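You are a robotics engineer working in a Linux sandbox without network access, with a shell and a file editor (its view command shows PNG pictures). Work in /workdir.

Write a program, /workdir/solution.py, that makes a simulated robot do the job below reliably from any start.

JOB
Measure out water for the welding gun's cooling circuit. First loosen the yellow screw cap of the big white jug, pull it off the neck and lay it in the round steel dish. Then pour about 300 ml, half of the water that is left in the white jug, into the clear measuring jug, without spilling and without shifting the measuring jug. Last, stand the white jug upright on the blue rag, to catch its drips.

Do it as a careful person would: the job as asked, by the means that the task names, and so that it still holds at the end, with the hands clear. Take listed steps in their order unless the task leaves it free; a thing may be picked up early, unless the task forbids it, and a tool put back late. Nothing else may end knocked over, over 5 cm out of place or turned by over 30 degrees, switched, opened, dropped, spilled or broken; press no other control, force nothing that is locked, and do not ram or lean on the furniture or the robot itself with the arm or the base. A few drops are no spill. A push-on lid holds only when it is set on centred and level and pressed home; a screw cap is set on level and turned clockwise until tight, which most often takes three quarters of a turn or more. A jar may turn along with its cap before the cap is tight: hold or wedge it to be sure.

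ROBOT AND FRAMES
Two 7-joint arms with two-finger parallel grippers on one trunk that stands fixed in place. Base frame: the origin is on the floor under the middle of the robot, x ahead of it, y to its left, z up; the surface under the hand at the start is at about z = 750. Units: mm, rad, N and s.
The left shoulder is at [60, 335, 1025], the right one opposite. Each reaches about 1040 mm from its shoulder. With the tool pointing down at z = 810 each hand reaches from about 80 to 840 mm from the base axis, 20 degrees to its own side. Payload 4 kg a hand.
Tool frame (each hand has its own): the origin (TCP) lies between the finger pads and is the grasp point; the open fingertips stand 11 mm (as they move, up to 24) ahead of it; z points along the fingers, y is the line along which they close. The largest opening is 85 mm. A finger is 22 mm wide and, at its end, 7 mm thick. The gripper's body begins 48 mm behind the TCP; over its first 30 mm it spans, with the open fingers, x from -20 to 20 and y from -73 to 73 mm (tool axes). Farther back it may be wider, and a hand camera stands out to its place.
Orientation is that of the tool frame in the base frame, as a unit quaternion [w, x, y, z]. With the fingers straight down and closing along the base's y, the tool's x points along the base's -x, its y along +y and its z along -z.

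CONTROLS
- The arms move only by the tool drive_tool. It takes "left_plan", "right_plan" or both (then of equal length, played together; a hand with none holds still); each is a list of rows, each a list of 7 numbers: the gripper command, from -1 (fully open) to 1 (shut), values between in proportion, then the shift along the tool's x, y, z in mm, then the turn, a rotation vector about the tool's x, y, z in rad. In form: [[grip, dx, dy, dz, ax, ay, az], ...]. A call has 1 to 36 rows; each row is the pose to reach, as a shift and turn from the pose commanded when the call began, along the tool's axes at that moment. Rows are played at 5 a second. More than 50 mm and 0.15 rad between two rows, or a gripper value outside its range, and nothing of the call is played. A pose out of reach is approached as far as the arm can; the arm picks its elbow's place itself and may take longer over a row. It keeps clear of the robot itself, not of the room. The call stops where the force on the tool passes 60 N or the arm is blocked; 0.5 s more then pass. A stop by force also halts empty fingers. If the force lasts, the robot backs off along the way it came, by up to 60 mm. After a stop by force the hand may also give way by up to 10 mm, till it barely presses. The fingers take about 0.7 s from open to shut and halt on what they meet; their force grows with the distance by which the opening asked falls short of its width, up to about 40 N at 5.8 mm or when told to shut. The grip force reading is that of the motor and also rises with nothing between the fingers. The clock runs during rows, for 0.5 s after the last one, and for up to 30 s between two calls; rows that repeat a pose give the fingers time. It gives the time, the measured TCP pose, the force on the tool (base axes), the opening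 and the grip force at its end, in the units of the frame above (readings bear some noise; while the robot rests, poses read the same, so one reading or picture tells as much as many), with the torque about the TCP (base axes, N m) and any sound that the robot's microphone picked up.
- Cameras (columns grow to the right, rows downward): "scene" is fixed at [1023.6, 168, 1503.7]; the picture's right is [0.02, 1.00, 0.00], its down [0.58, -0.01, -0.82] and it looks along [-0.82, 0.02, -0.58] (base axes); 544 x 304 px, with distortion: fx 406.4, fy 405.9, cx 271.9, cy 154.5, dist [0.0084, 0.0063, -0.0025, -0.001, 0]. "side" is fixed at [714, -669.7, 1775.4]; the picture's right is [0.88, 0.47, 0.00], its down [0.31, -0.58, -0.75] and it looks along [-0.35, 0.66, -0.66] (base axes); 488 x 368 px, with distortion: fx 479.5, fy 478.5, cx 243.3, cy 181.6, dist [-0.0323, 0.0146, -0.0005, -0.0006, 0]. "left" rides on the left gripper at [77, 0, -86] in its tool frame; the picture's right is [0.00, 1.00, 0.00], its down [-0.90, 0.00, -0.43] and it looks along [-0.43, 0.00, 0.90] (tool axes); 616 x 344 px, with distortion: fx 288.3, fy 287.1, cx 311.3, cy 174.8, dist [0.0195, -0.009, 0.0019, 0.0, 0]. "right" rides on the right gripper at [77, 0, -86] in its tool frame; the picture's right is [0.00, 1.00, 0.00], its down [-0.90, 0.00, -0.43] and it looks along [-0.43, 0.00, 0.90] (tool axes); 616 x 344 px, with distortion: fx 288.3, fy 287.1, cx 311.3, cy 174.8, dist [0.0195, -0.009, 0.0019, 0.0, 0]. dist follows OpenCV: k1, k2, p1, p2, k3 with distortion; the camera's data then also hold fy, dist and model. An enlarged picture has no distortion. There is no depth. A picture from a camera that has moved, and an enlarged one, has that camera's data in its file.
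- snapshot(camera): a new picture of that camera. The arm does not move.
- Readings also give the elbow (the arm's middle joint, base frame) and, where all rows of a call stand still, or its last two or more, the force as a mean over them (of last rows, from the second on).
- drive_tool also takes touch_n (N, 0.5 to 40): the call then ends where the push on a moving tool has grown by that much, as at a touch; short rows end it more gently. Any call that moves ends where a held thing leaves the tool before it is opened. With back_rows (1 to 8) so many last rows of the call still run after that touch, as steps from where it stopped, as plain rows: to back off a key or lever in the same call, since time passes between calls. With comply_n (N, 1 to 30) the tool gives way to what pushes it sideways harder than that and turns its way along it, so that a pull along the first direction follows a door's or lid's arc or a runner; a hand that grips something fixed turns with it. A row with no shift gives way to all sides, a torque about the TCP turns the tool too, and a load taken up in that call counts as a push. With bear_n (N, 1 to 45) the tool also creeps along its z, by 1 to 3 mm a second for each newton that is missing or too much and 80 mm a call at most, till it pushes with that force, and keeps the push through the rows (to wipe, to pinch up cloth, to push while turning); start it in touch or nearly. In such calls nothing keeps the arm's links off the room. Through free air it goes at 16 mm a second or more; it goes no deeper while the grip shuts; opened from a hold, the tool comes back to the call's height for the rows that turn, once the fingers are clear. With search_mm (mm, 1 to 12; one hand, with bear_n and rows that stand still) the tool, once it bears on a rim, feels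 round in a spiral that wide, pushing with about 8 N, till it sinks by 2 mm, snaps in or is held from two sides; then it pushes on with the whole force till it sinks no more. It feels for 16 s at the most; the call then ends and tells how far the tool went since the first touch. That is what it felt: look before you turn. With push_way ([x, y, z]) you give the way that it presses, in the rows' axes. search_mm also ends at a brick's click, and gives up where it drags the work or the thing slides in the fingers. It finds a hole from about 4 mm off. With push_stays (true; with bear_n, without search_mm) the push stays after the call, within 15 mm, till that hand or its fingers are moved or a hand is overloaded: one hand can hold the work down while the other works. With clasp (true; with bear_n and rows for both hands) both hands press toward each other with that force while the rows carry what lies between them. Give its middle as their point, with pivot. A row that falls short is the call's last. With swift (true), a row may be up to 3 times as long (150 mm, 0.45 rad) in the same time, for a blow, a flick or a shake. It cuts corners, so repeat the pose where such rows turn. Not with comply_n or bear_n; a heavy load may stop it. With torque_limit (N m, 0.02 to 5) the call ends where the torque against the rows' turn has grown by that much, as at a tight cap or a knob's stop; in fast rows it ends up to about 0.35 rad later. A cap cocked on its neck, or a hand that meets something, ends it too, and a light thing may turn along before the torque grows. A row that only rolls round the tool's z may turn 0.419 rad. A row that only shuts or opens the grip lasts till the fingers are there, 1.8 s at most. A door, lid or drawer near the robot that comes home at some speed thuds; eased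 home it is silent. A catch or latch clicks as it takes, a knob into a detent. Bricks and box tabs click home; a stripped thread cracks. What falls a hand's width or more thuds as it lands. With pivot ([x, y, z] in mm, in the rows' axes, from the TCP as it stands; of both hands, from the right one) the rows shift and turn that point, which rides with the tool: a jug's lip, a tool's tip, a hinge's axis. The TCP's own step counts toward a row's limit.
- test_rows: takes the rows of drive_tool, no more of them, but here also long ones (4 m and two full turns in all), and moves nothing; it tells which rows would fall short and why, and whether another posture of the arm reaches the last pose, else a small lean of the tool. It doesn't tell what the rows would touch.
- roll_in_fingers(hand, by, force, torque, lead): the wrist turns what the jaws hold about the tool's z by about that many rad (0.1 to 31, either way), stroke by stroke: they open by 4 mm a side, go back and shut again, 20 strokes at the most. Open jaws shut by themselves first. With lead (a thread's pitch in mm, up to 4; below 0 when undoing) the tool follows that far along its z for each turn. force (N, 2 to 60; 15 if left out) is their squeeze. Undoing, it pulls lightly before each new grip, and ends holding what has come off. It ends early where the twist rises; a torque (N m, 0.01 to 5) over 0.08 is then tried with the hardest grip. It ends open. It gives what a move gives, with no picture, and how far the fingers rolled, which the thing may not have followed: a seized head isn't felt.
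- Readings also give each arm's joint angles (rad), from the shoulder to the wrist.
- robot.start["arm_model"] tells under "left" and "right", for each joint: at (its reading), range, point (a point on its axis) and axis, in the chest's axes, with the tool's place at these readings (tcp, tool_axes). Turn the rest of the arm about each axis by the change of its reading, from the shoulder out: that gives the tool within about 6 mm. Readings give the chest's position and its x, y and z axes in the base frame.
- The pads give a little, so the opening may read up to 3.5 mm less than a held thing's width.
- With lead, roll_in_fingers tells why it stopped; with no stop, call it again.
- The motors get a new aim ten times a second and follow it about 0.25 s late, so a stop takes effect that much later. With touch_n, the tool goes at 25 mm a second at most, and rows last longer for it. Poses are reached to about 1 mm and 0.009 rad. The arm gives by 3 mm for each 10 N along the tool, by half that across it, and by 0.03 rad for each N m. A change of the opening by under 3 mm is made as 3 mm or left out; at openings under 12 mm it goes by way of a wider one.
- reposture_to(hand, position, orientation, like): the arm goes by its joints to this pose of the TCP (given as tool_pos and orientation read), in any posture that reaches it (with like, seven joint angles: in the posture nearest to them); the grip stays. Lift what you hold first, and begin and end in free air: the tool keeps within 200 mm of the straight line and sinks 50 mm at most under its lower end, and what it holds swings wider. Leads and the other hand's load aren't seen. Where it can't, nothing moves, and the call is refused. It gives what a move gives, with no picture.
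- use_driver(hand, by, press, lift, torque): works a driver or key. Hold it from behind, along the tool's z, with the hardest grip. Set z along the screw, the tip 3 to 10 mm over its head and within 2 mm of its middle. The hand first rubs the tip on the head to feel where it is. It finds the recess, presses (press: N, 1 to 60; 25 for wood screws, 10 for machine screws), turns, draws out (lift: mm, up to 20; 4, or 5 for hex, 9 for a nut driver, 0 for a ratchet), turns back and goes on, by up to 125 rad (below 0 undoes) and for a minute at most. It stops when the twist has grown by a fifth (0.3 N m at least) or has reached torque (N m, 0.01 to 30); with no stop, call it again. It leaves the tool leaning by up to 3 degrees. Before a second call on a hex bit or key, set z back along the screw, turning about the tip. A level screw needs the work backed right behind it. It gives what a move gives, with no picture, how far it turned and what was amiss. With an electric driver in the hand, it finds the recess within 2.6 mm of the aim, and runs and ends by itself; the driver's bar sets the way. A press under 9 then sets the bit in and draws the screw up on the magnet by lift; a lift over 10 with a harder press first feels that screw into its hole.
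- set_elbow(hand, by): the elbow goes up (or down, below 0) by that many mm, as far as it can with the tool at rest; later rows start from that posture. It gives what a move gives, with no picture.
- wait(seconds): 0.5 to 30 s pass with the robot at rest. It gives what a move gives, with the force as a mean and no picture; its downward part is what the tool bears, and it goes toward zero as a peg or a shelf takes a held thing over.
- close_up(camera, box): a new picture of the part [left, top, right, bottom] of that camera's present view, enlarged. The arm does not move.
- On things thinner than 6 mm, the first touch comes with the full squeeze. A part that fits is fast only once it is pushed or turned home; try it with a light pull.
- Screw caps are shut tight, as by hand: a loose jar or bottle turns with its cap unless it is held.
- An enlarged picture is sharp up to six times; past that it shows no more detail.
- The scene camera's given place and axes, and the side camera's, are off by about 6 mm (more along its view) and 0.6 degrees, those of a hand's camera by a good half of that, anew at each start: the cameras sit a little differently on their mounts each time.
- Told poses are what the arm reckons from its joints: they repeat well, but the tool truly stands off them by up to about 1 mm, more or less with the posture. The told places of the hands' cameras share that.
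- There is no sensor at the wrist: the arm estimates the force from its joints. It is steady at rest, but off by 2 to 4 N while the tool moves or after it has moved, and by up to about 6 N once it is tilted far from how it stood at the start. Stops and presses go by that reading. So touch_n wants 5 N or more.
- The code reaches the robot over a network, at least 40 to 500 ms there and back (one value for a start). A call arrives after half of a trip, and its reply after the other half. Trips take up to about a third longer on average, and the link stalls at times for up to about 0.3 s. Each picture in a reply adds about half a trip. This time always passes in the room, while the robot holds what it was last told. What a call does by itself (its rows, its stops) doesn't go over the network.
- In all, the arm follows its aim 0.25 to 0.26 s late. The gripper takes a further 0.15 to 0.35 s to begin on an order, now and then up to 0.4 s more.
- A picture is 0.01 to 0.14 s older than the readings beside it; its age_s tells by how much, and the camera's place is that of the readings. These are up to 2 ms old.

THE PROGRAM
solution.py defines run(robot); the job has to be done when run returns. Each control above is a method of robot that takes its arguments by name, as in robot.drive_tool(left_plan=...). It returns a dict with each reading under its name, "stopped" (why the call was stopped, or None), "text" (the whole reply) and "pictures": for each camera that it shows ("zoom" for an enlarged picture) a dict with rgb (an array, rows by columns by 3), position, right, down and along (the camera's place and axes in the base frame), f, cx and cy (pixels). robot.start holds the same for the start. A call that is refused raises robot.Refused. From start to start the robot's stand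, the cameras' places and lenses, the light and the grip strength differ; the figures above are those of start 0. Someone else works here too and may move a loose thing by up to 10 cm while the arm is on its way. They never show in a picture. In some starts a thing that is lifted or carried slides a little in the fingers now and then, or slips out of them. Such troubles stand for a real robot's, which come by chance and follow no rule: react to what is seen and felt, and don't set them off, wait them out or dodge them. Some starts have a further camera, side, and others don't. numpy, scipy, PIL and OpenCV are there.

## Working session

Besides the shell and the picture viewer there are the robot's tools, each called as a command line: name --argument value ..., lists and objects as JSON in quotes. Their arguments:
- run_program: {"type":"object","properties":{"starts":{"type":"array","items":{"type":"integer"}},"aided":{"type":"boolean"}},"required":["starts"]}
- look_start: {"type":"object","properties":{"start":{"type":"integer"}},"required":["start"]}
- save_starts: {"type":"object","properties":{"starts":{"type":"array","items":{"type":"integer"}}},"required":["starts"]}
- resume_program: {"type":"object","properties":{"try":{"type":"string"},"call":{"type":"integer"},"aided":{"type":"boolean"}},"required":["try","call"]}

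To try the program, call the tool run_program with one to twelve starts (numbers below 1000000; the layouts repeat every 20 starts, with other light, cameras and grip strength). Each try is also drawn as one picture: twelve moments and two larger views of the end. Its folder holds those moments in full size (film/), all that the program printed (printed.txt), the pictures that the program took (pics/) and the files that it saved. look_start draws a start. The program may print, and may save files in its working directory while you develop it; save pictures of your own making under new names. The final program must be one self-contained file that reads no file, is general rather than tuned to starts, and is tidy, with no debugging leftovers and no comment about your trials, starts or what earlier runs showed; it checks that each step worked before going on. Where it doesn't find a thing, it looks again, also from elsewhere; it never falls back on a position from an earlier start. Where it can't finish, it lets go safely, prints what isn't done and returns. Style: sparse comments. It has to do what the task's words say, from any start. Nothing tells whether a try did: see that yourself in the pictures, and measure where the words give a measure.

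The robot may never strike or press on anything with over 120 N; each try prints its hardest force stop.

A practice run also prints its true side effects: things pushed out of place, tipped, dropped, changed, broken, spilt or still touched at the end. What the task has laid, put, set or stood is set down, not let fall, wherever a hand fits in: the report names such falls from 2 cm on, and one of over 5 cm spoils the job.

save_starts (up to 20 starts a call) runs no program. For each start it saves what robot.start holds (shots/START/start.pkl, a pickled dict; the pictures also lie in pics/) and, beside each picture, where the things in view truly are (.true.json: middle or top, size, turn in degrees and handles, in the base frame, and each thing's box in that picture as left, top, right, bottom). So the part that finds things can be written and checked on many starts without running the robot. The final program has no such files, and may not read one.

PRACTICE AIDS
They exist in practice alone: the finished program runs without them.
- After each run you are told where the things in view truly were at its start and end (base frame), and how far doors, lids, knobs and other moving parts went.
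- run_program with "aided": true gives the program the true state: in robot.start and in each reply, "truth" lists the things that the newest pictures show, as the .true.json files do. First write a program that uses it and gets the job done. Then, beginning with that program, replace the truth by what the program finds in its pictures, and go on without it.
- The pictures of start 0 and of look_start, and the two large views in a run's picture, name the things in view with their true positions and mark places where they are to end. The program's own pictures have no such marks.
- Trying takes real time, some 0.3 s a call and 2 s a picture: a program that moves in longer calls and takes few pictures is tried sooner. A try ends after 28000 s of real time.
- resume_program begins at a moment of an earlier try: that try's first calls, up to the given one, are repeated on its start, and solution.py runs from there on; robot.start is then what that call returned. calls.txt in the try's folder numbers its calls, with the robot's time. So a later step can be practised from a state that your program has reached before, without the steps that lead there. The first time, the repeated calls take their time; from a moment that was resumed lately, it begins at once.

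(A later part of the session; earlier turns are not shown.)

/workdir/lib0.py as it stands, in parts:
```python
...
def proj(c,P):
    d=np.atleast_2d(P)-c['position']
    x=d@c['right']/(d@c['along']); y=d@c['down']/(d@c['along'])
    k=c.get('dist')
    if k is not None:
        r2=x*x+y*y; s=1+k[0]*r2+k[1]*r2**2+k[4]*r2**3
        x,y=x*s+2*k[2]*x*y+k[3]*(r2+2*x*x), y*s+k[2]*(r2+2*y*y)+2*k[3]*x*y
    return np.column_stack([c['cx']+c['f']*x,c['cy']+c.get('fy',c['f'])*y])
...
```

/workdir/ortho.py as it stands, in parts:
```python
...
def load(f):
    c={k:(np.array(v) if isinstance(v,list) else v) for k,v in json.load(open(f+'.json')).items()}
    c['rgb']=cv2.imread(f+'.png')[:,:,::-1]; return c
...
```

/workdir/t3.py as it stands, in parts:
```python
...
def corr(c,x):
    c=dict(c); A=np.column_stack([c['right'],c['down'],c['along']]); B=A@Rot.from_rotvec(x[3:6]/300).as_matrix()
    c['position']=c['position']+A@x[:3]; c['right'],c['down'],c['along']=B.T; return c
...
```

View /workdir/v/a.png

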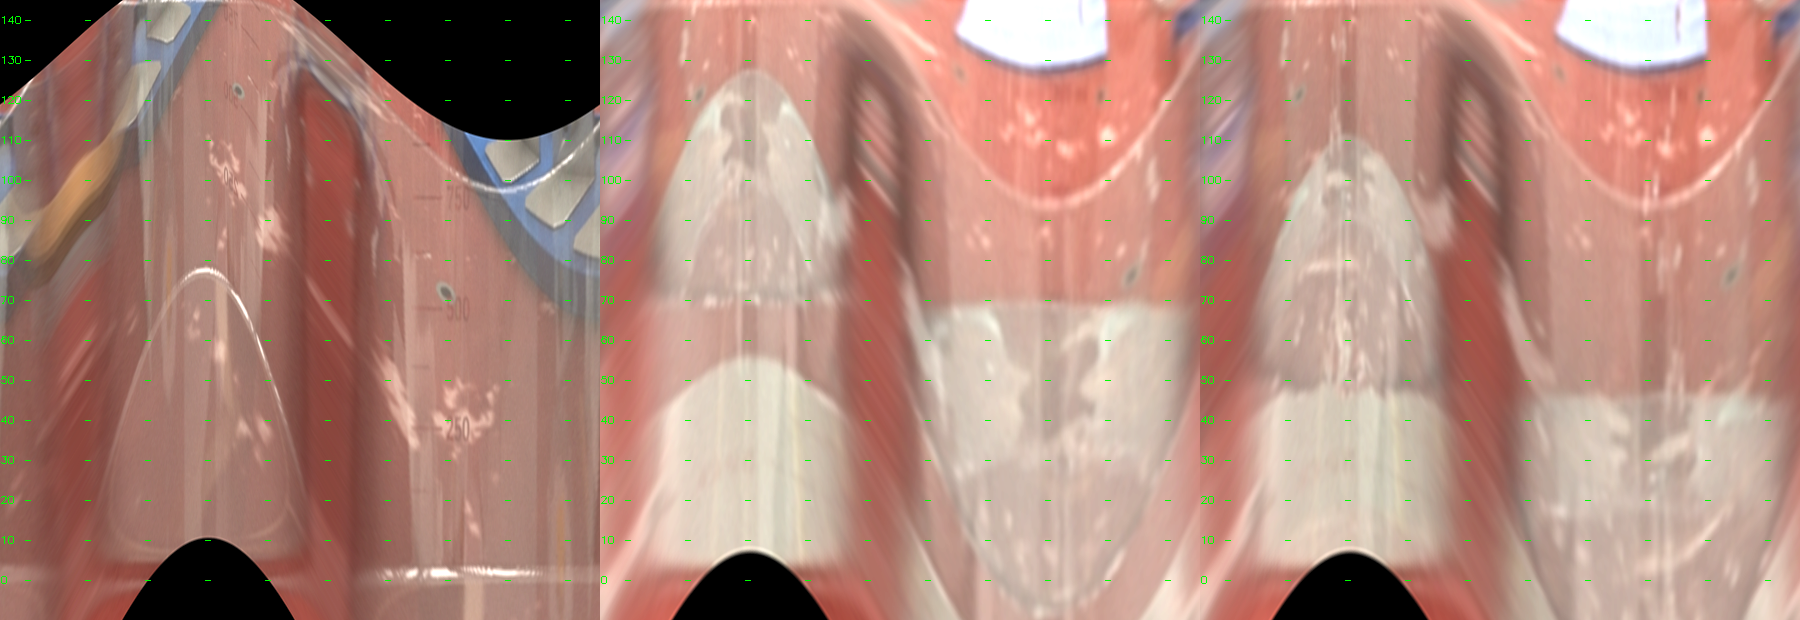

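```bash
cd /workdir; cat > t4.py <<'E'
from t3 import *
import glob
x=np.load('camcorr1.npy')
fs=sorted(glob.glob('runs/006_start1/pics/*_left.png'))[-28:]
def unwrap(c,a0):
    A,H=np.meshgrid(np.radians(a0+np.arange(-45,45,1.)),np.arange(0,100,.25)); r=48.5+(58.5-48.5)*(H-4)/140
    P=np.stack([x[6]+r*np.cos(A),380+r*np.sin(A),750+H],-1); uv=proj(c,P.reshape(-1,3)).reshape(*A.shape,2).astype(np.float32)
    return cv2.remap(np.ascontiguousarray(c['rgb']),uv[...,0],uv[...,1],cv2.INTER_CUBIC).astype(float)
ref=corr(load(fs[7][:-4]),x); out=[]
vol=lambda h:np.interp(h,[4,37.5,67.5,95],[0,250,500,750])
for k,f in enumerate(fs):
    if k<8: continue
    c=corr(load(f[:-4]),x); row=[]
    for a0 in(90,270):
        g=lambda im:np.log(im[...,1]+im[...,2])-np.log(2*im[...,0])
        d=np.median(g(unwrap(c,a0))-g(unwrap(ref,a0)),1)
        st=np.array([d[max(0,i-14):i-2].mean()-d[i+2:i+14].mean() for i in range(20,380)]); i=st.argmax(); row+=[(i+20)/4,round(st[i],2)]
    print(86+4*(k//2),k%2,row,round(vol(row[2])))
    out.append(np.hstack([unwrap(c,90),unwrap(c,270)])[::-1,:,::-1])
cv2.imwrite('v/a.png',np.vstack([np.hstack(out[:10]),np.hstack(out[10:])])*1.5)
# cavity
u,w,h=np.meshgrid(np.arange(-85,85,1.5),np.arange(-58.5,59,1.5),np.arange(0,268,1.5),indexing='ij')
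t=np.interp(h,[0,188,200,210,220,230,240,268],[1,1,.97,.85,.6,.3,0,0]); 
for wall in(1.5,3,4.5):
    a=21+t*64-wall; b=21+t*38-wall; rc=21+t*2-wall
    ins=(np.hypot(np.maximum(abs(u)-(a-rc),0),np.maximum(abs(w)-(b-rc),0))<rc)&(h>3)&~((u<-26+wall)&(h>120))
    V=[]
    for th in np.radians(np.arange(95,141,4)):
        V.append(round((ins&((-u*np.sin(th)+h*np.cos(th))<np.max([-(21-wall)*np.sin(th)+hh*np.cos(th) for hh in(240,268)]))).sum()*1.5**3/1000))
    print(wall,round(ins.sum()*1.5**3/1000),dict(zip(range(95,141,4),V)))
E
python3 t4.py
```

```text
102 0 [np.float64(5.0), np.float64(nan), np.float64(69.0), np.float64(0.0)] 514
102 1 [np.float64(5.0), np.float64(nan), np.float64(68.5), np.float64(0.0)] 509
106 0 [np.float64(5.0), np.float64(nan), np.float64(84.25), np.float64(0.01)] 652
106 1 [np.float64(5.0), np.float64(nan), np.float64(7.0), np.float64(0.06)] 22
110 0 [np.float64(5.0), np.float64(nan), np.float64(13.5), np.float64(0.1)] 71
110 1 [np.float64(5.0), np.float64(nan), np.float64(21.5), np.float64(0.13)] 131
114 0 [np.float64(5.0), np.float64(nan), np.float64(29.0), np.float64(0.09)] 187
114 1 [np.float64(5.0), np.float64(nan), np.float64(36.5), np.float64(0.12)] 243
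118 0 [np.float64(5.0), np.float64(nan), np.float64(41.0), np.float64(0.11)] 279
118 1 [np.float64(5.0), np.float64(nan), np.float64(47.0), np.float64(0.12)] 329
122 0 [np.float64(5.0), np.float64(nan), np.float64(49.25), np.float64(0.14)] 348
122 1 [np.float64(5.0), np.float64(nan), np.float64(55.0), np.float64(0.13)] 396
126 0 [np.float64(5.0), np.float64(nan), np.float64(57.0), np.float64(0.14)] 412
126 1 [np.float64(5.0), np.float64(nan), np.float64(60.5), np.float64(0.14)] 442
130 0 [np.float64(5.0), np.float64(nan), np.float64(61.75), np.float64(0.16)] 452
130 1 [np.float64(5.0), np.float64(nan), np.float64(64.5), np.float64(0.15)] 475
134 0 [np.float64(5.0), np.float64(nan), np.float64(66.25), np.float64(0.14)] 490
134 1 [np.float64(5.0), np.float64(nan), np.float64(69.75), np.float64(0.15)] 520
138 0 [np.float64(5.0), np.float64(nan), np.float64(68.25), np.float64(0.17)] 507
138 1 [np.float64(5.0), np.float64(nan), np.float64(70.25), np.float64(0.16)] 525
1.5 3472 {95: 1259, 99: 1033, 103: 802, 107: 582, 111: 434, 115: 333, 119: 258, 123: 202, 127: 157, 131: 120, 135: 93, 139: 66}
3 3306 {95: 1227, 99: 1007, 103: 782, 107: 568, 111: 423, 115: 325, 119: 252, 123: 197, 127: 153, 131: 117, 135: 90, 139: 64}
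4.5 3146 {95: 1200, 99: 986, 103: 767, 107: 557, 111: 415, 115: 318, 119: 247, 123: 193, 127: 150, 131: 115, 135: 88, 139: 62}/workdir/t4.py:15: RuntimeWarning: divide by zero encountered in log
  g=lambda im:np.log(im[...,1]+im[...,2])-np.log(2*im[...,0])
/workdir/t4.py:15: RuntimeWarning: invalid value encountered in subtract
  g=lambda im:np.log(im[...,1]+im[...,2])-np.log(2*im[...,0])
[ WARN:0@0.913] global loadsave.cpp:1063 imwrite_ Unsupported depth image for selected encoder is fallbacked to CV_8U.
```

View /workdir/v/a.png

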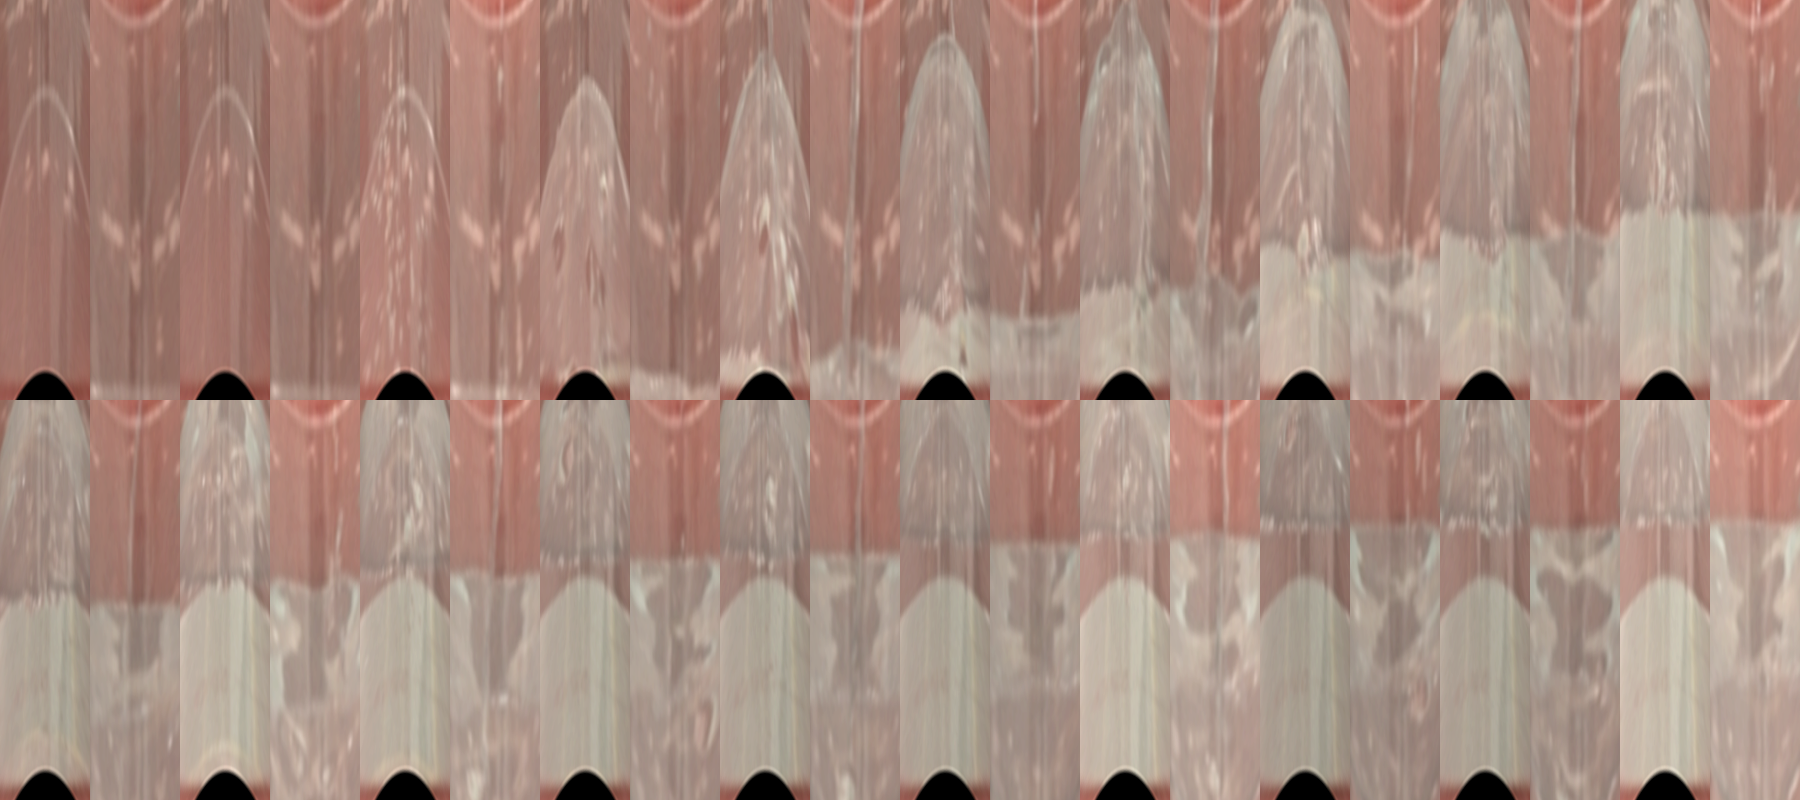

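```bash
cd /workdir; ls; nproc; cat lib0.py; echo ------; cat e4.py
```

```text
camcorr1.npy
e1.py
e2.py
e3.py
e4.py
e5.py
e6.py
kin.py
lib0.py
mont.py
mt.py
ortho.py
pics
runs
shots
solution.py
start0
summ.py
t1.py
t2.py
t3.py
t4.py
tri.py
v
2
import numpy as np, cv2, pickle, time
from scipy.spatial.transform import Rotation as Rot
def pose(r,h):
    q=r[h+'_orientation']
    return np.array(r[h+'_tool_pos'],float), Rot.from_quat([q[1],q[2],q[3],q[0]]).as_matrix()
def quat(R):
    q=Rot.from_matrix(R).as_quat(); return [float(q[3]),float(q[0]),float(q[1]),float(q[2])]
def axes(z,y):
    z=np.array(z,float); z/=np.linalg.norm(z); y=np.array(y,float); y-=z*(y@z); y/=np.linalg.norm(y)
    return np.column_stack([np.cross(y,z),y,z])
def proj(c,P):
    d=np.atleast_2d(P)-c['position']
    x=d@c['right']/(d@c['along']); y=d@c['down']/(d@c['along'])
    k=c.get('dist')
    if k is not None:
        r2=x*x+y*y; s=1+k[0]*r2+k[1]*r2**2+k[4]*r2**3
        x,y=x*s+2*k[2]*x*y+k[3]*(r2+2*x*x), y*s+k[2]*(r2+2*y*y)+2*k[3]*x*y
    return np.column_stack([c['cx']+c['f']*x,c['cy']+c.get('fy',c['f'])*y])
def zoom(robot,cam,c,P,rad):
    u=proj(c,P)[0]; d=(np.array(P)-c['position'])@c['along']; s=rad*c['f']/d
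    H,W=c['rgb'].shape[:2]
    box=[max(0,u[0]-s),max(0,u[1]-s),min(W,u[0]+s),min(H,u[1]+s)]
    return robot.close_up(camera=cam,box=[int(round(b)) for b in box])
def rows(p0,R0,p1,R1,g,step=40,ang=0.12,n=None):
    d=R0.T@(np.array(p1)-p0); a=Rot.from_matrix(R0.T@R1).as_rotvec()
    n=n or max(1,int(np.ceil(max(np.linalg.norm(d)/step,np.linalg.norm(a)/ang))))
    return [[g,*(d*k/n).tolist(),*(a*k/n).tolist()] for k in range(1,n+1)]
def truth(r,name):
    for t in r['truth']:
        if t['name']==name: return t
class Bot:
    def __init__(s,robot):
        s.robot=robot; s.r=robot.start; s.g={h:(-1 if s.r[h+'_grip_width']>80 else 1) for h in('left','right')}
    def keep(s,r,tag=''):
        if 'left_tool_pos' in r: s.r=r
        if r.get('stopped'): print('  STOPPED',r['stopped'])
        return r
    def pose(s,h): return pose(s.r,h)
    def path(s,h,poses,g=None,**kw):
        if g is not None: s.g[h]=g
        for i in range(0,len(poses),36):
            p0,R0=s.pose(h)
            pl=[[s.g[h],*(R0.T@(p-p0)).tolist(),*Rot.from_matrix(R0.T@R).as_rotvec().tolist()] for p,R in poses[i:i+36]]
            r=s.keep(s.robot.drive_tool(**{h+'_plan':pl},**kw))
            if r['stopped']: break
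        return r
    def move(s,h,p,R=None,g=None,step=40,ang=0.12,**kw):
        p0,R0=s.pose(h); R=R0 if R is None else R; p=np.array(p,float)
        a=Rot.from_matrix(R@R0.T).as_rotvec()
        n=max(1,int(np.ceil(max(np.linalg.norm(p-p0)/step,np.linalg.norm(a)/ang))))
        return s.path(h,[(p0+(p-p0)*k/n,Rot.from_rotvec(a*k/n).as_matrix()@R0) for k in range(1,n+1)],g,**kw)
    def grip(s,h,g,n=2):
        s.g[h]=g
        return s.keep(s.robot.drive_tool(**{h+'_plan':[[g,0,0,0,0,0,0]]*n}))
    def show(s,h,tag=''):
        r=s.r
        print(tag,h,'t',r['clock'],r[h+'_tool_pos'],r[h+'_orientation'],'F',r[h+'_wrist_force'],'T',r[h+'_ft_torque'],'w',r[h+'_grip_width'],r[h+'_grip_force'],'q',r[h+'_joint angles'])
    def snap(s,c): return s.robot.snapshot(camera=c)['pictures'][c]
    def wait(s,t): return s.keep(s.robot.wait(seconds=t))
def rot(ax,a): return Rot.from_rotvec(np.array(ax,float)*a).as_matrix()
DOWN=axes([0,0,-1],[0,1,0])
def tr(r,names=('deionised water jug','measuring jug','lid')):
    for t in r.get('truth',[]):
        if t['name'] in names: print('    ',{k:v for k,v in t.items() if k not in ('box','size')})
def az(d): return np.array([np.cos(np.radians(d)),np.sin(np.radians(d)),0.])
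Z=np.array([0,0,1.])
def jugR(head,tilt=0):
    u=az(head); return np.column_stack([u,np.cross(Z,u),Z])@rot([0,1,0],np.radians(tilt))
def graspR(delta,pitch):
    d=az(-90+delta); p=np.radians(pitch)
    return axes(d*np.cos(p)-Z*np.sin(p),np.cross(Z,d))
def camera_pose(pos,target,down):
    a=np.array(target,float)-pos; a/=np.linalg.norm(a); d=np.array(down,float); d-=a*(a@d); d/=np.linalg.norm(d)
    R=axes(0.9028*a-0.43*d,np.cross(d,a))
    return np.array(pos)-R@[77,0,-86],R
------
def run(robot):
    s=robot.start; b=Bot(robot)
    J=np.array(truth(s,'deionised water jug')['centre']); J[2]=750
    HEAD=150
    b.move('right',[J[0]-30,J[1]-270,1150]); b.show('right')
    RJ=jugR(HEAD); RG=RJ@graspR(25,15); print(RG)
    G=J+RJ@np.array([-70,0,168.]); d=RG[:,2]*[1,1,0]; d/=np.linalg.norm(d)
    r=b.keep(robot.reposture_to(hand='right',position=(G-190*d+[0,0,170]).tolist(),orientation=quat(RG),like=[0,0.7,-0.3,1.9,-1.5,1.0,-0.3])); b.show('right')
    b.move('right',G-130*d,RG); b.show('right')
    b.move('left',[J[0],J[1],1100],DOWN)
    b.move('left',[J[0],J[1],1013],DOWN,step=20); b.grip('left',1); b.show('left')
    b.move('left',[J[0],J[1],1013],rot(Z,np.radians(HEAD-90))@DOWN,ang=0.08); b.show('left'); tr(robot.snapshot(camera='right'))
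    b.move('right',G-60*d,RG,g=0.1,step=15); b.show('right'); b.snap('right')
    b.move('right',G,RG,step=4,touch_n=8); b.show('right'); tr(robot.snapshot(camera='right'))
    b.grip('right',1); b.show('right'); tr(robot.snapshot(camera='right'))
    for cam in ['scene','side']:
        r=zoom(robot,cam,s['pictures'][cam],G,110)
    r=b.keep(robot.roll_in_fingers(hand='left',by=-12,force=30,torque=2.0,lead=-3)); print(r['text'][-120:]); b.show('left'); b.show('right')
    tr(robot.snapshot(camera='right'))
    D=np.array([420,580,750.])
    p,R=b.pose('left')
    b.move('left',p+[0,0,60],step=15); b.show('left')
    b.move('left',[D[0],D[1],1050],DOWN); b.show('left')
    b.move('left',[D[0],D[1],800],DOWN)
    b.move('left',[D[0],D[1],750],DOWN,step=4,touch_n=6); b.show('left')
    b.grip('left',-0.7)
    b.move('left',[D[0],D[1],950],DOWN,g=-1)
    RL=axes([0,-1,-0.85],[1,0,0])
    b.move('left',[430,560,950],RL); b.show('left'); b.snap('left')
    b.wait(1); b.show('right')
    p,R0=b.pose('right')
    b.move('right',p+[0,0,30],step=8); b.wait(1); b.show('right'); tr(robot.snapshot(camera='right'))
    b.move('right',p+[0,0,100],step=15); b.wait(1); b.show('right'); tr(robot.snapshot(camera='right'))
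    def at(head,th,lip):
        T=jugR(head,th); return np.array(lip)+T@np.array([-89,0,-100.]),T@graspR(25,15)
    b.move('right',*at(125,0,[440,150,1130]),step=15,ang=0.05); b.wait(1); b.show('right'); tr(robot.snapshot(camera='right'))
    for th,lip in ((30,[440,230,1120]),(60,[440,320,1080]),(80,[445,375,1020])):
        b.move('right',*at(125,th,lip),step=15,ang=0.05); b.wait(1); b.show('right'); tr(robot.snapshot(camera='right'),['deionised water jug']); tr(robot.snapshot(camera='left'))
```

```bash
cd /workdir; cat e5.py; echo -----; cat t2.py; echo -----; cat t4.py; echo ----; cat ortho.py; echo ----; cat kin.py; echo ---; cat mt.py
```

```text
def run(robot):
    s=robot.start; b=Bot(robot)
    def at(head,th,lip):
        T=jugR(head,th); return np.array(lip)+T@np.array([-89,0,-100.]),T@graspR(25,15)
    b.move('left',[430,540,990]); 
    for th in range(86,140,4):
        h=np.interp(th,[80,90,100,115,130],[105,88,72,55,45])
        b.move('right',*at(125,th,[448,375,895+h]),step=5,ang=0.02); r=robot.snapshot(camera='left'); b.wait(3); b.show('right',th); r=robot.snapshot(camera='left'); tr(r,['deionised water jug','measuring jug'])
        print([l for l in b.r['text'].split('\n') if 'sound' in l], [k for k in b.r if not k.startswith(('left','right','chest'))])
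-----
from ortho import *
from lib0 import *
from scipy.ndimage import map_coordinates
from scipy.optimize import minimize
from t1 import draw
def edges(rgb,s=1.0,eps=1.0):
    im=cv2.GaussianBlur(rgb.astype(np.float32),(0,0),0.7*s)
    gx=cv2.Sobel(im,cv2.CV_32F,1,0)/8; gy=cv2.Sobel(im,cv2.CV_32F,0,1)/8
    B=lambda a:cv2.GaussianBlur(a.mean(2),(0,0),s)
    a,b,t=B(gx*gx-gy*gy),B(2*gx*gy),B(gx*gx+gy*gy)
    return a/(t+eps),b/(t+eps)
def score(c,E,P,T):
    u=proj(c,P); t=proj(c,P+T)-u; ph=2*np.arctan2(t[:,0],-t[:,1])
    return map_coordinates(E[0],u.T[::-1],order=1)*np.cos(ph)+map_coordinates(E[1],u.T[::-1],order=1)*np.sin(ph)
def ring(o,r,a):
    return np.array(o)+r*np.column_stack([np.cos(a),np.sin(a),0*a]),np.column_stack([-np.sin(a),np.cos(a),0*a])
if __name__=='__main__':
    fs=['runs/007_start1/pics/067_zoom','runs/007_start1/pics/066_left','runs/006_start1/pics/064_left','runs/004_start1/pics/030_left','runs/004_start1/pics/039_left','runs/005_start1/pics/034_left','shots/1/pics/000_left','runs/003_start1/pics/013_left']
    cs=[load(f) for f in fs]; Es=[edges(c['rgb'],1,3) for c in cs]
    for name,z,r,a in (('rim',895,59,np.radians(np.arange(-140,141,4))),('floor',753,48,np.radians(np.arange(0,360,4)))):
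        f=lambda x:-sum(score(c,E,*ring(x[:3],x[3],a)).mean() for c,E in zip(cs,Es))
        rs=sorted(((s.fun,s.x.round(1).tolist()) for s in [minimize(f,np.array([430,380,z,r])+np.random.randn(4)*3,method='Powell') for k in range(12)]))
        print(name,rs[:5])
-----
from t3 import *
import glob
x=np.load('camcorr1.npy')
fs=sorted(glob.glob('runs/006_start1/pics/*_left.png'))[-28:]
def unwrap(c,a0):
    A,H=np.meshgrid(np.radians(a0+np.arange(-45,45,1.)),np.arange(0,100,.25)); r=48.5+(58.5-48.5)*(H-4)/140
    P=np.stack([x[6]+r*np.cos(A),380+r*np.sin(A),750+H],-1); uv=proj(c,P.reshape(-1,3)).reshape(*A.shape,2).astype(np.float32)
    return cv2.remap(np.ascontiguousarray(c['rgb']),uv[...,0],uv[...,1],cv2.INTER_CUBIC).astype(float)
ref=corr(load(fs[7][:-4]),x); out=[]
vol=lambda h:np.interp(h,[4,37.5,67.5,95],[0,250,500,750])
for k,f in enumerate(fs):
    if k<8: continue
    c=corr(load(f[:-4]),x); row=[]
    for a0 in(90,270):
        g=lambda im:np.log(im[...,1]+im[...,2])-np.log(2*im[...,0])
        d=np.median(g(unwrap(c,a0))-g(unwrap(ref,a0)),1)
        st=np.array([d[max(0,i-14):i-2].mean()-d[i+2:i+14].mean() for i in range(20,380)]); i=st.argmax(); row+=[(i+20)/4,round(st[i],2)]
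    print(86+4*(k//2),k%2,row,round(vol(row[2])))
    out.append(np.hstack([unwrap(c,90),unwrap(c,270)])[::-1,:,::-1])
cv2.imwrite('v/a.png',np.vstack([np.hstack(out[:10]),np.hstack(out[10:])])*1.5)
# cavity
u,w,h=np.meshgrid(np.arange(-85,85,1.5),np.arange(-58.5,59,1.5),np.arange(0,268,1.5),indexing='ij')
t=np.interp(h,[0,188,200,210,220,230,240,268],[1,1,.97,.85,.6,.3,0,0]); 
for wall in(1.5,3,4.5):
    a=21+t*64-wall; b=21+t*38-wall; rc=21+t*2-wall
    ins=(np.hypot(np.maximum(abs(u)-(a-rc),0),np.maximum(abs(w)-(b-rc),0))<rc)&(h>3)&~((u<-26+wall)&(h>120))
    V=[]
    for th in np.radians(np.arange(95,141,4)):
        V.append(round((ins&((-u*np.sin(th)+h*np.cos(th))<np.max([-(21-wall)*np.sin(th)+hh*np.cos(th) for hh in(240,268)]))).sum()*1.5**3/1000))
    print(wall,round(ins.sum()*1.5**3/1000),dict(zip(range(95,141,4),V)))
----
import json,cv2,numpy as np,sys
from lib0 import proj
def load(f):
    c={k:(np.array(v) if isinstance(v,list) else v) for k,v in json.load(open(f+'.json')).items()}
    c['rgb']=cv2.imread(f+'.png')[:,:,::-1]; return c
def ortho(c,o,eu,ev,ur,vr,sc=3,grid=20):
    U,V=np.meshgrid(np.arange(ur[0],ur[1],1/sc),np.arange(vr[1],vr[0],-1/sc))
    P=np.array(o)+U[...,None]*np.array(eu)+V[...,None]*np.array(ev)
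    uv=proj(c,P.reshape(-1,3)).reshape(*U.shape,2).astype(np.float32)
    im=cv2.remap(np.ascontiguousarray(c['rgb'][:,:,::-1]),uv[...,0],uv[...,1],cv2.INTER_CUBIC)
    if grid:
        ov=im.copy()
        for u in range(int(np.ceil(ur[0]/grid))*grid,ur[1],grid):
            x=int((u-ur[0])*sc); cv2.line(ov,(x,0),(x,9999),(0,255,0),1); cv2.putText(im,str(u),(x+1,10),0,0.33,(0,255,255),1)
        for v in range(int(np.ceil(vr[0]/grid))*grid,vr[1],grid):
            y=int((vr[1]-v)*sc); cv2.line(ov,(0,y),(9999,y),(0,255,0),1); cv2.putText(im,str(v),(0,y-1),0,0.33,(0,255,255),1)
        im=cv2.addWeighted(im,0.75,ov,0.25,0)
    return im
if __name__=='__main__':
    a=load('runs/003_start1/pics/009_left'); b=load('runs/002_start1/pics/005_zoom'); r=load('runs/003_start1/pics/005_right')
    ims=[ortho(a,[450,100,750],[0,1,0],[0,0,1],(-100,100),(60,290)),ortho(b,[450,100,750],[0,1,0],[0,0,1],(-100,100),(60,290)),ortho(r,[450,78,750],[1,0,0],[0,0,1],(-100,100),(60,290))]
    cv2.imwrite('v/a.png',np.hstack(ims))
----
import numpy as np, pickle
from scipy.spatial.transform import Rotation as Rot
from scipy.optimize import least_squares
from lib0 import *
S=pickle.load(open('/workdir/shots/0/start.pkl','rb'))
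C=np.array([0,0,1024.8])
def fk(h,q):
    m=S['arm_model'][h]; R=np.eye(3); t=np.zeros(3); pts=[]; ax=[]
    for a,p,w,qi in zip(m['at'],m['point'],m['axis'],q):
        p=np.array(p); w=np.array(w)/np.linalg.norm(w)
        pts.append(R@p+t+C); ax.append(R@w)
        Ri=Rot.from_rotvec(w*(qi-a)).as_matrix()
        t=t+R@(p-Ri@p); R=R@Ri
    return R@np.array(m['tcp'])+t+C, R@np.array(m['tool_axes']).T, np.array(pts), np.array(ax)
def ik(h,p,R,q0,w=0.02):
    rg=np.array(S['arm_model'][h]['range']); q0=np.clip(q0,rg[:,0]+1e-3,rg[:,1]-1e-3)
    def f(q):
        a,B,_,_=fk(h,q)
        return np.r_[(a-p)/100,Rot.from_matrix(B@R.T).as_rotvec()*2,w*(q-q0)]
    s=least_squares(f,q0,bounds=(rg[:,0],rg[:,1]))
    return s.x,np.linalg.norm(s.fun[:6])
if __name__=='__main__':
    np.set_printoptions(precision=2,suppress=True,linewidth=150)
    for h in('left','right'):
        p,R,pts,ax=fk(h,np.zeros(7)); print(h,p,R,pts,ax,sep='\n')
    for pitch in (0,20,35):
      for sg in (1,-1):
       for pd in (1,-1):
        print('pitch',pitch,'camera','up' if sg>0 else 'down','pour toward x',pd)
        a=np.radians(pitch); R0=axes([0,np.cos(a),-np.sin(a)],[sg,0,0])
        best=None
        for q7 in(-2,0,2):
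            q,e=ik('right',np.array([450,30,921]),R0,np.array([0,0.6,0,1.9,1.2,1.4,q7]))
            if best is None or e<best[1]-1e-3: best=(q,e)
        q,e=best; print('  grasp',q,round(e,3),fk('right',q)[2][3])
        for th in (0,30,60,90,115):
            T=Rot.from_rotvec([0,pd*np.radians(th),0]).as_matrix()
            lip=np.array([445,400,1100-th*1.3]); p=lip+T@np.array([-pd*19,-70,-97])
            q,e=ik('right',p,T@R0,q); print('  ',th,q,round(e,3),fk('right',q)[2][[3,5]].ravel())
---
import cv2,glob,sys,numpy as np,os
# mt.py rundir cols scale pattern...
d=sys.argv[1]; cols=int(sys.argv[2]); sc=float(sys.argv[3]); fs=[]
for p in sys.argv[4:]: fs+=sorted(glob.glob(f'{d}/{p}.png'))
ims=[cv2.imread(f) for f in fs]
H=max(i.shape[0] for i in ims); W=max(i.shape[1] for i in ims)
out=[]
for f,i in zip(fs,ims):
    i=cv2.copyMakeBorder(i,0,H-i.shape[0],0,W-i.shape[1],0); i=cv2.resize(i,None,fx=sc,fy=sc,interpolation=cv2.INTER_AREA if sc<1 else cv2.INTER_CUBIC)
    cv2.putText(i,os.path.basename(f)[:-4],(4,16),0,0.5,(0,255,0),1); out.append(i)
while len(out)%cols: out.append(np.zeros_like(out[0]))
cv2.imwrite('v/a.png',np.vstack([np.hstack(out[r:r+cols]) for r in range(0,len(out),cols)]))
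```

View /workdir/start0/pics/000_left.png

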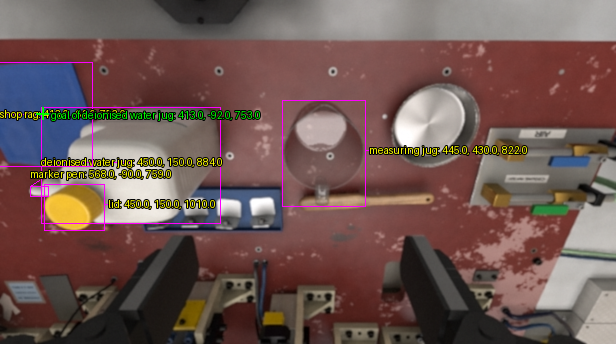

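```bash
cd /workdir; python3 - <<'E'
import cv2,numpy as np
ims=[]
for n in range(20):
    im=cv2.imread(f'shots/{n}/pics/000_left.png'); print(n,im.shape)
    im=cv2.resize(im,(460,258),interpolation=cv2.INTER_AREA); cv2.putText(im,str(n),(4,16),0,.6,(0,255,0),2); ims.append(im)
cv2.imwrite('v/a.png',np.vstack([np.hstack(ims[r:r+4]) for r in range(0,20,4)]))
E
cat shots/0/pics/000_left.true.json | head -c 5000; cat shots/0/pics/000_left.json; ls runs runs/005_start1
```

```text
0 (344, 616, 3)
1 (344, 616, 3)
2 (344, 616, 3)
3 (344, 616, 3)
4 (344, 616, 3)
5 (344, 616, 3)
6 (344, 616, 3)
7 (344, 616, 3)
8 (344, 616, 3)
9 (344, 616, 3)
10 (344, 616, 3)
11 (344, 616, 3)
12 (344, 616, 3)
13 (344, 616, 3)
14 (344, 616, 3)
15 (344, 616, 3)
16 (344, 616, 3)
17 (344, 616, 3)
18 (344, 616, 3)
19 (344, 616, 3)
{"time_s": 0.0, "things": [{"name": "deionised water jug", "centre": [450.0, 150.0, 884.0], "size": [170.0, 118.0, 268.0], "yaw": -90.0, "tilt": 0, "foot_top_z": [750.0, 1018.0], "handles": [[450.0, 80.0, 921.0]], "box": [41, 107, 220, 223]}, {"name": "measuring jug", "centre": [445.0, 430.0, 822.0], "size": [173.0, 120.0, 145.0], "yaw": 0.0, "tilt": 0, "foot_top_z": [750.0, 895.0], "handles": [[525.0, 430.0, 830.0]], "box": [282, 100, 365, 206]}, {"name": "shop rag", "centre": [413.0, -92.0, 753.0], "corners": [[503.0, -183.0, 755.0], [503.0, 2.0, 753.0], [316.0, 2.0, 753.0], [317.0, -183.0, 753.0]], "top_z": 755.0, "own_corners": [[316.0, 2.0, 753.0], [317.0, -183.0, 753.0], [503.0, -183.0, 755.0], [503.0, 2.0, 753.0]], "lies_open": 1.0, "box": [-4, 62, 92, 166]}, {"name": "lid", "centre": [450.0, 150.0, 1010.0], "size": [48.0, 48.0, 22.0], "yaw": -90.0, "tilt": 0, "foot_top_z": [999.0, 1021.0], "box": [44, 184, 104, 230]}, {"name": "marker pen", "centre": [568.0, -90.0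, 759.0], "size": [135.0, 20.0, 18.0], "yaw": -95.0, "tilt": 0, "foot_top_z": [750.0, 768.0], "box": [30, 186, 48, 196]}]}{"position": [284.7, 406.2, 1288.6], "right": [0.0005, 1.0, -0.0019], "down": [0.9029, 0.0003, 0.43], "along": [0.43, -0.0019, -0.9029], "f": 288.3, "cx": 311.3, "cy": 174.8, "fy": 287.1, "dist": [0.0195, -0.009, 0.0019, 0.0, 0], "model": "radial", "age_s": 0.05}runs:
002_start1
003_start1
004_start1
005_start1
006_start1
007_start1

runs/005_start1:
calls.txt
film
film.png
pics
printed.txt
solution.py
```

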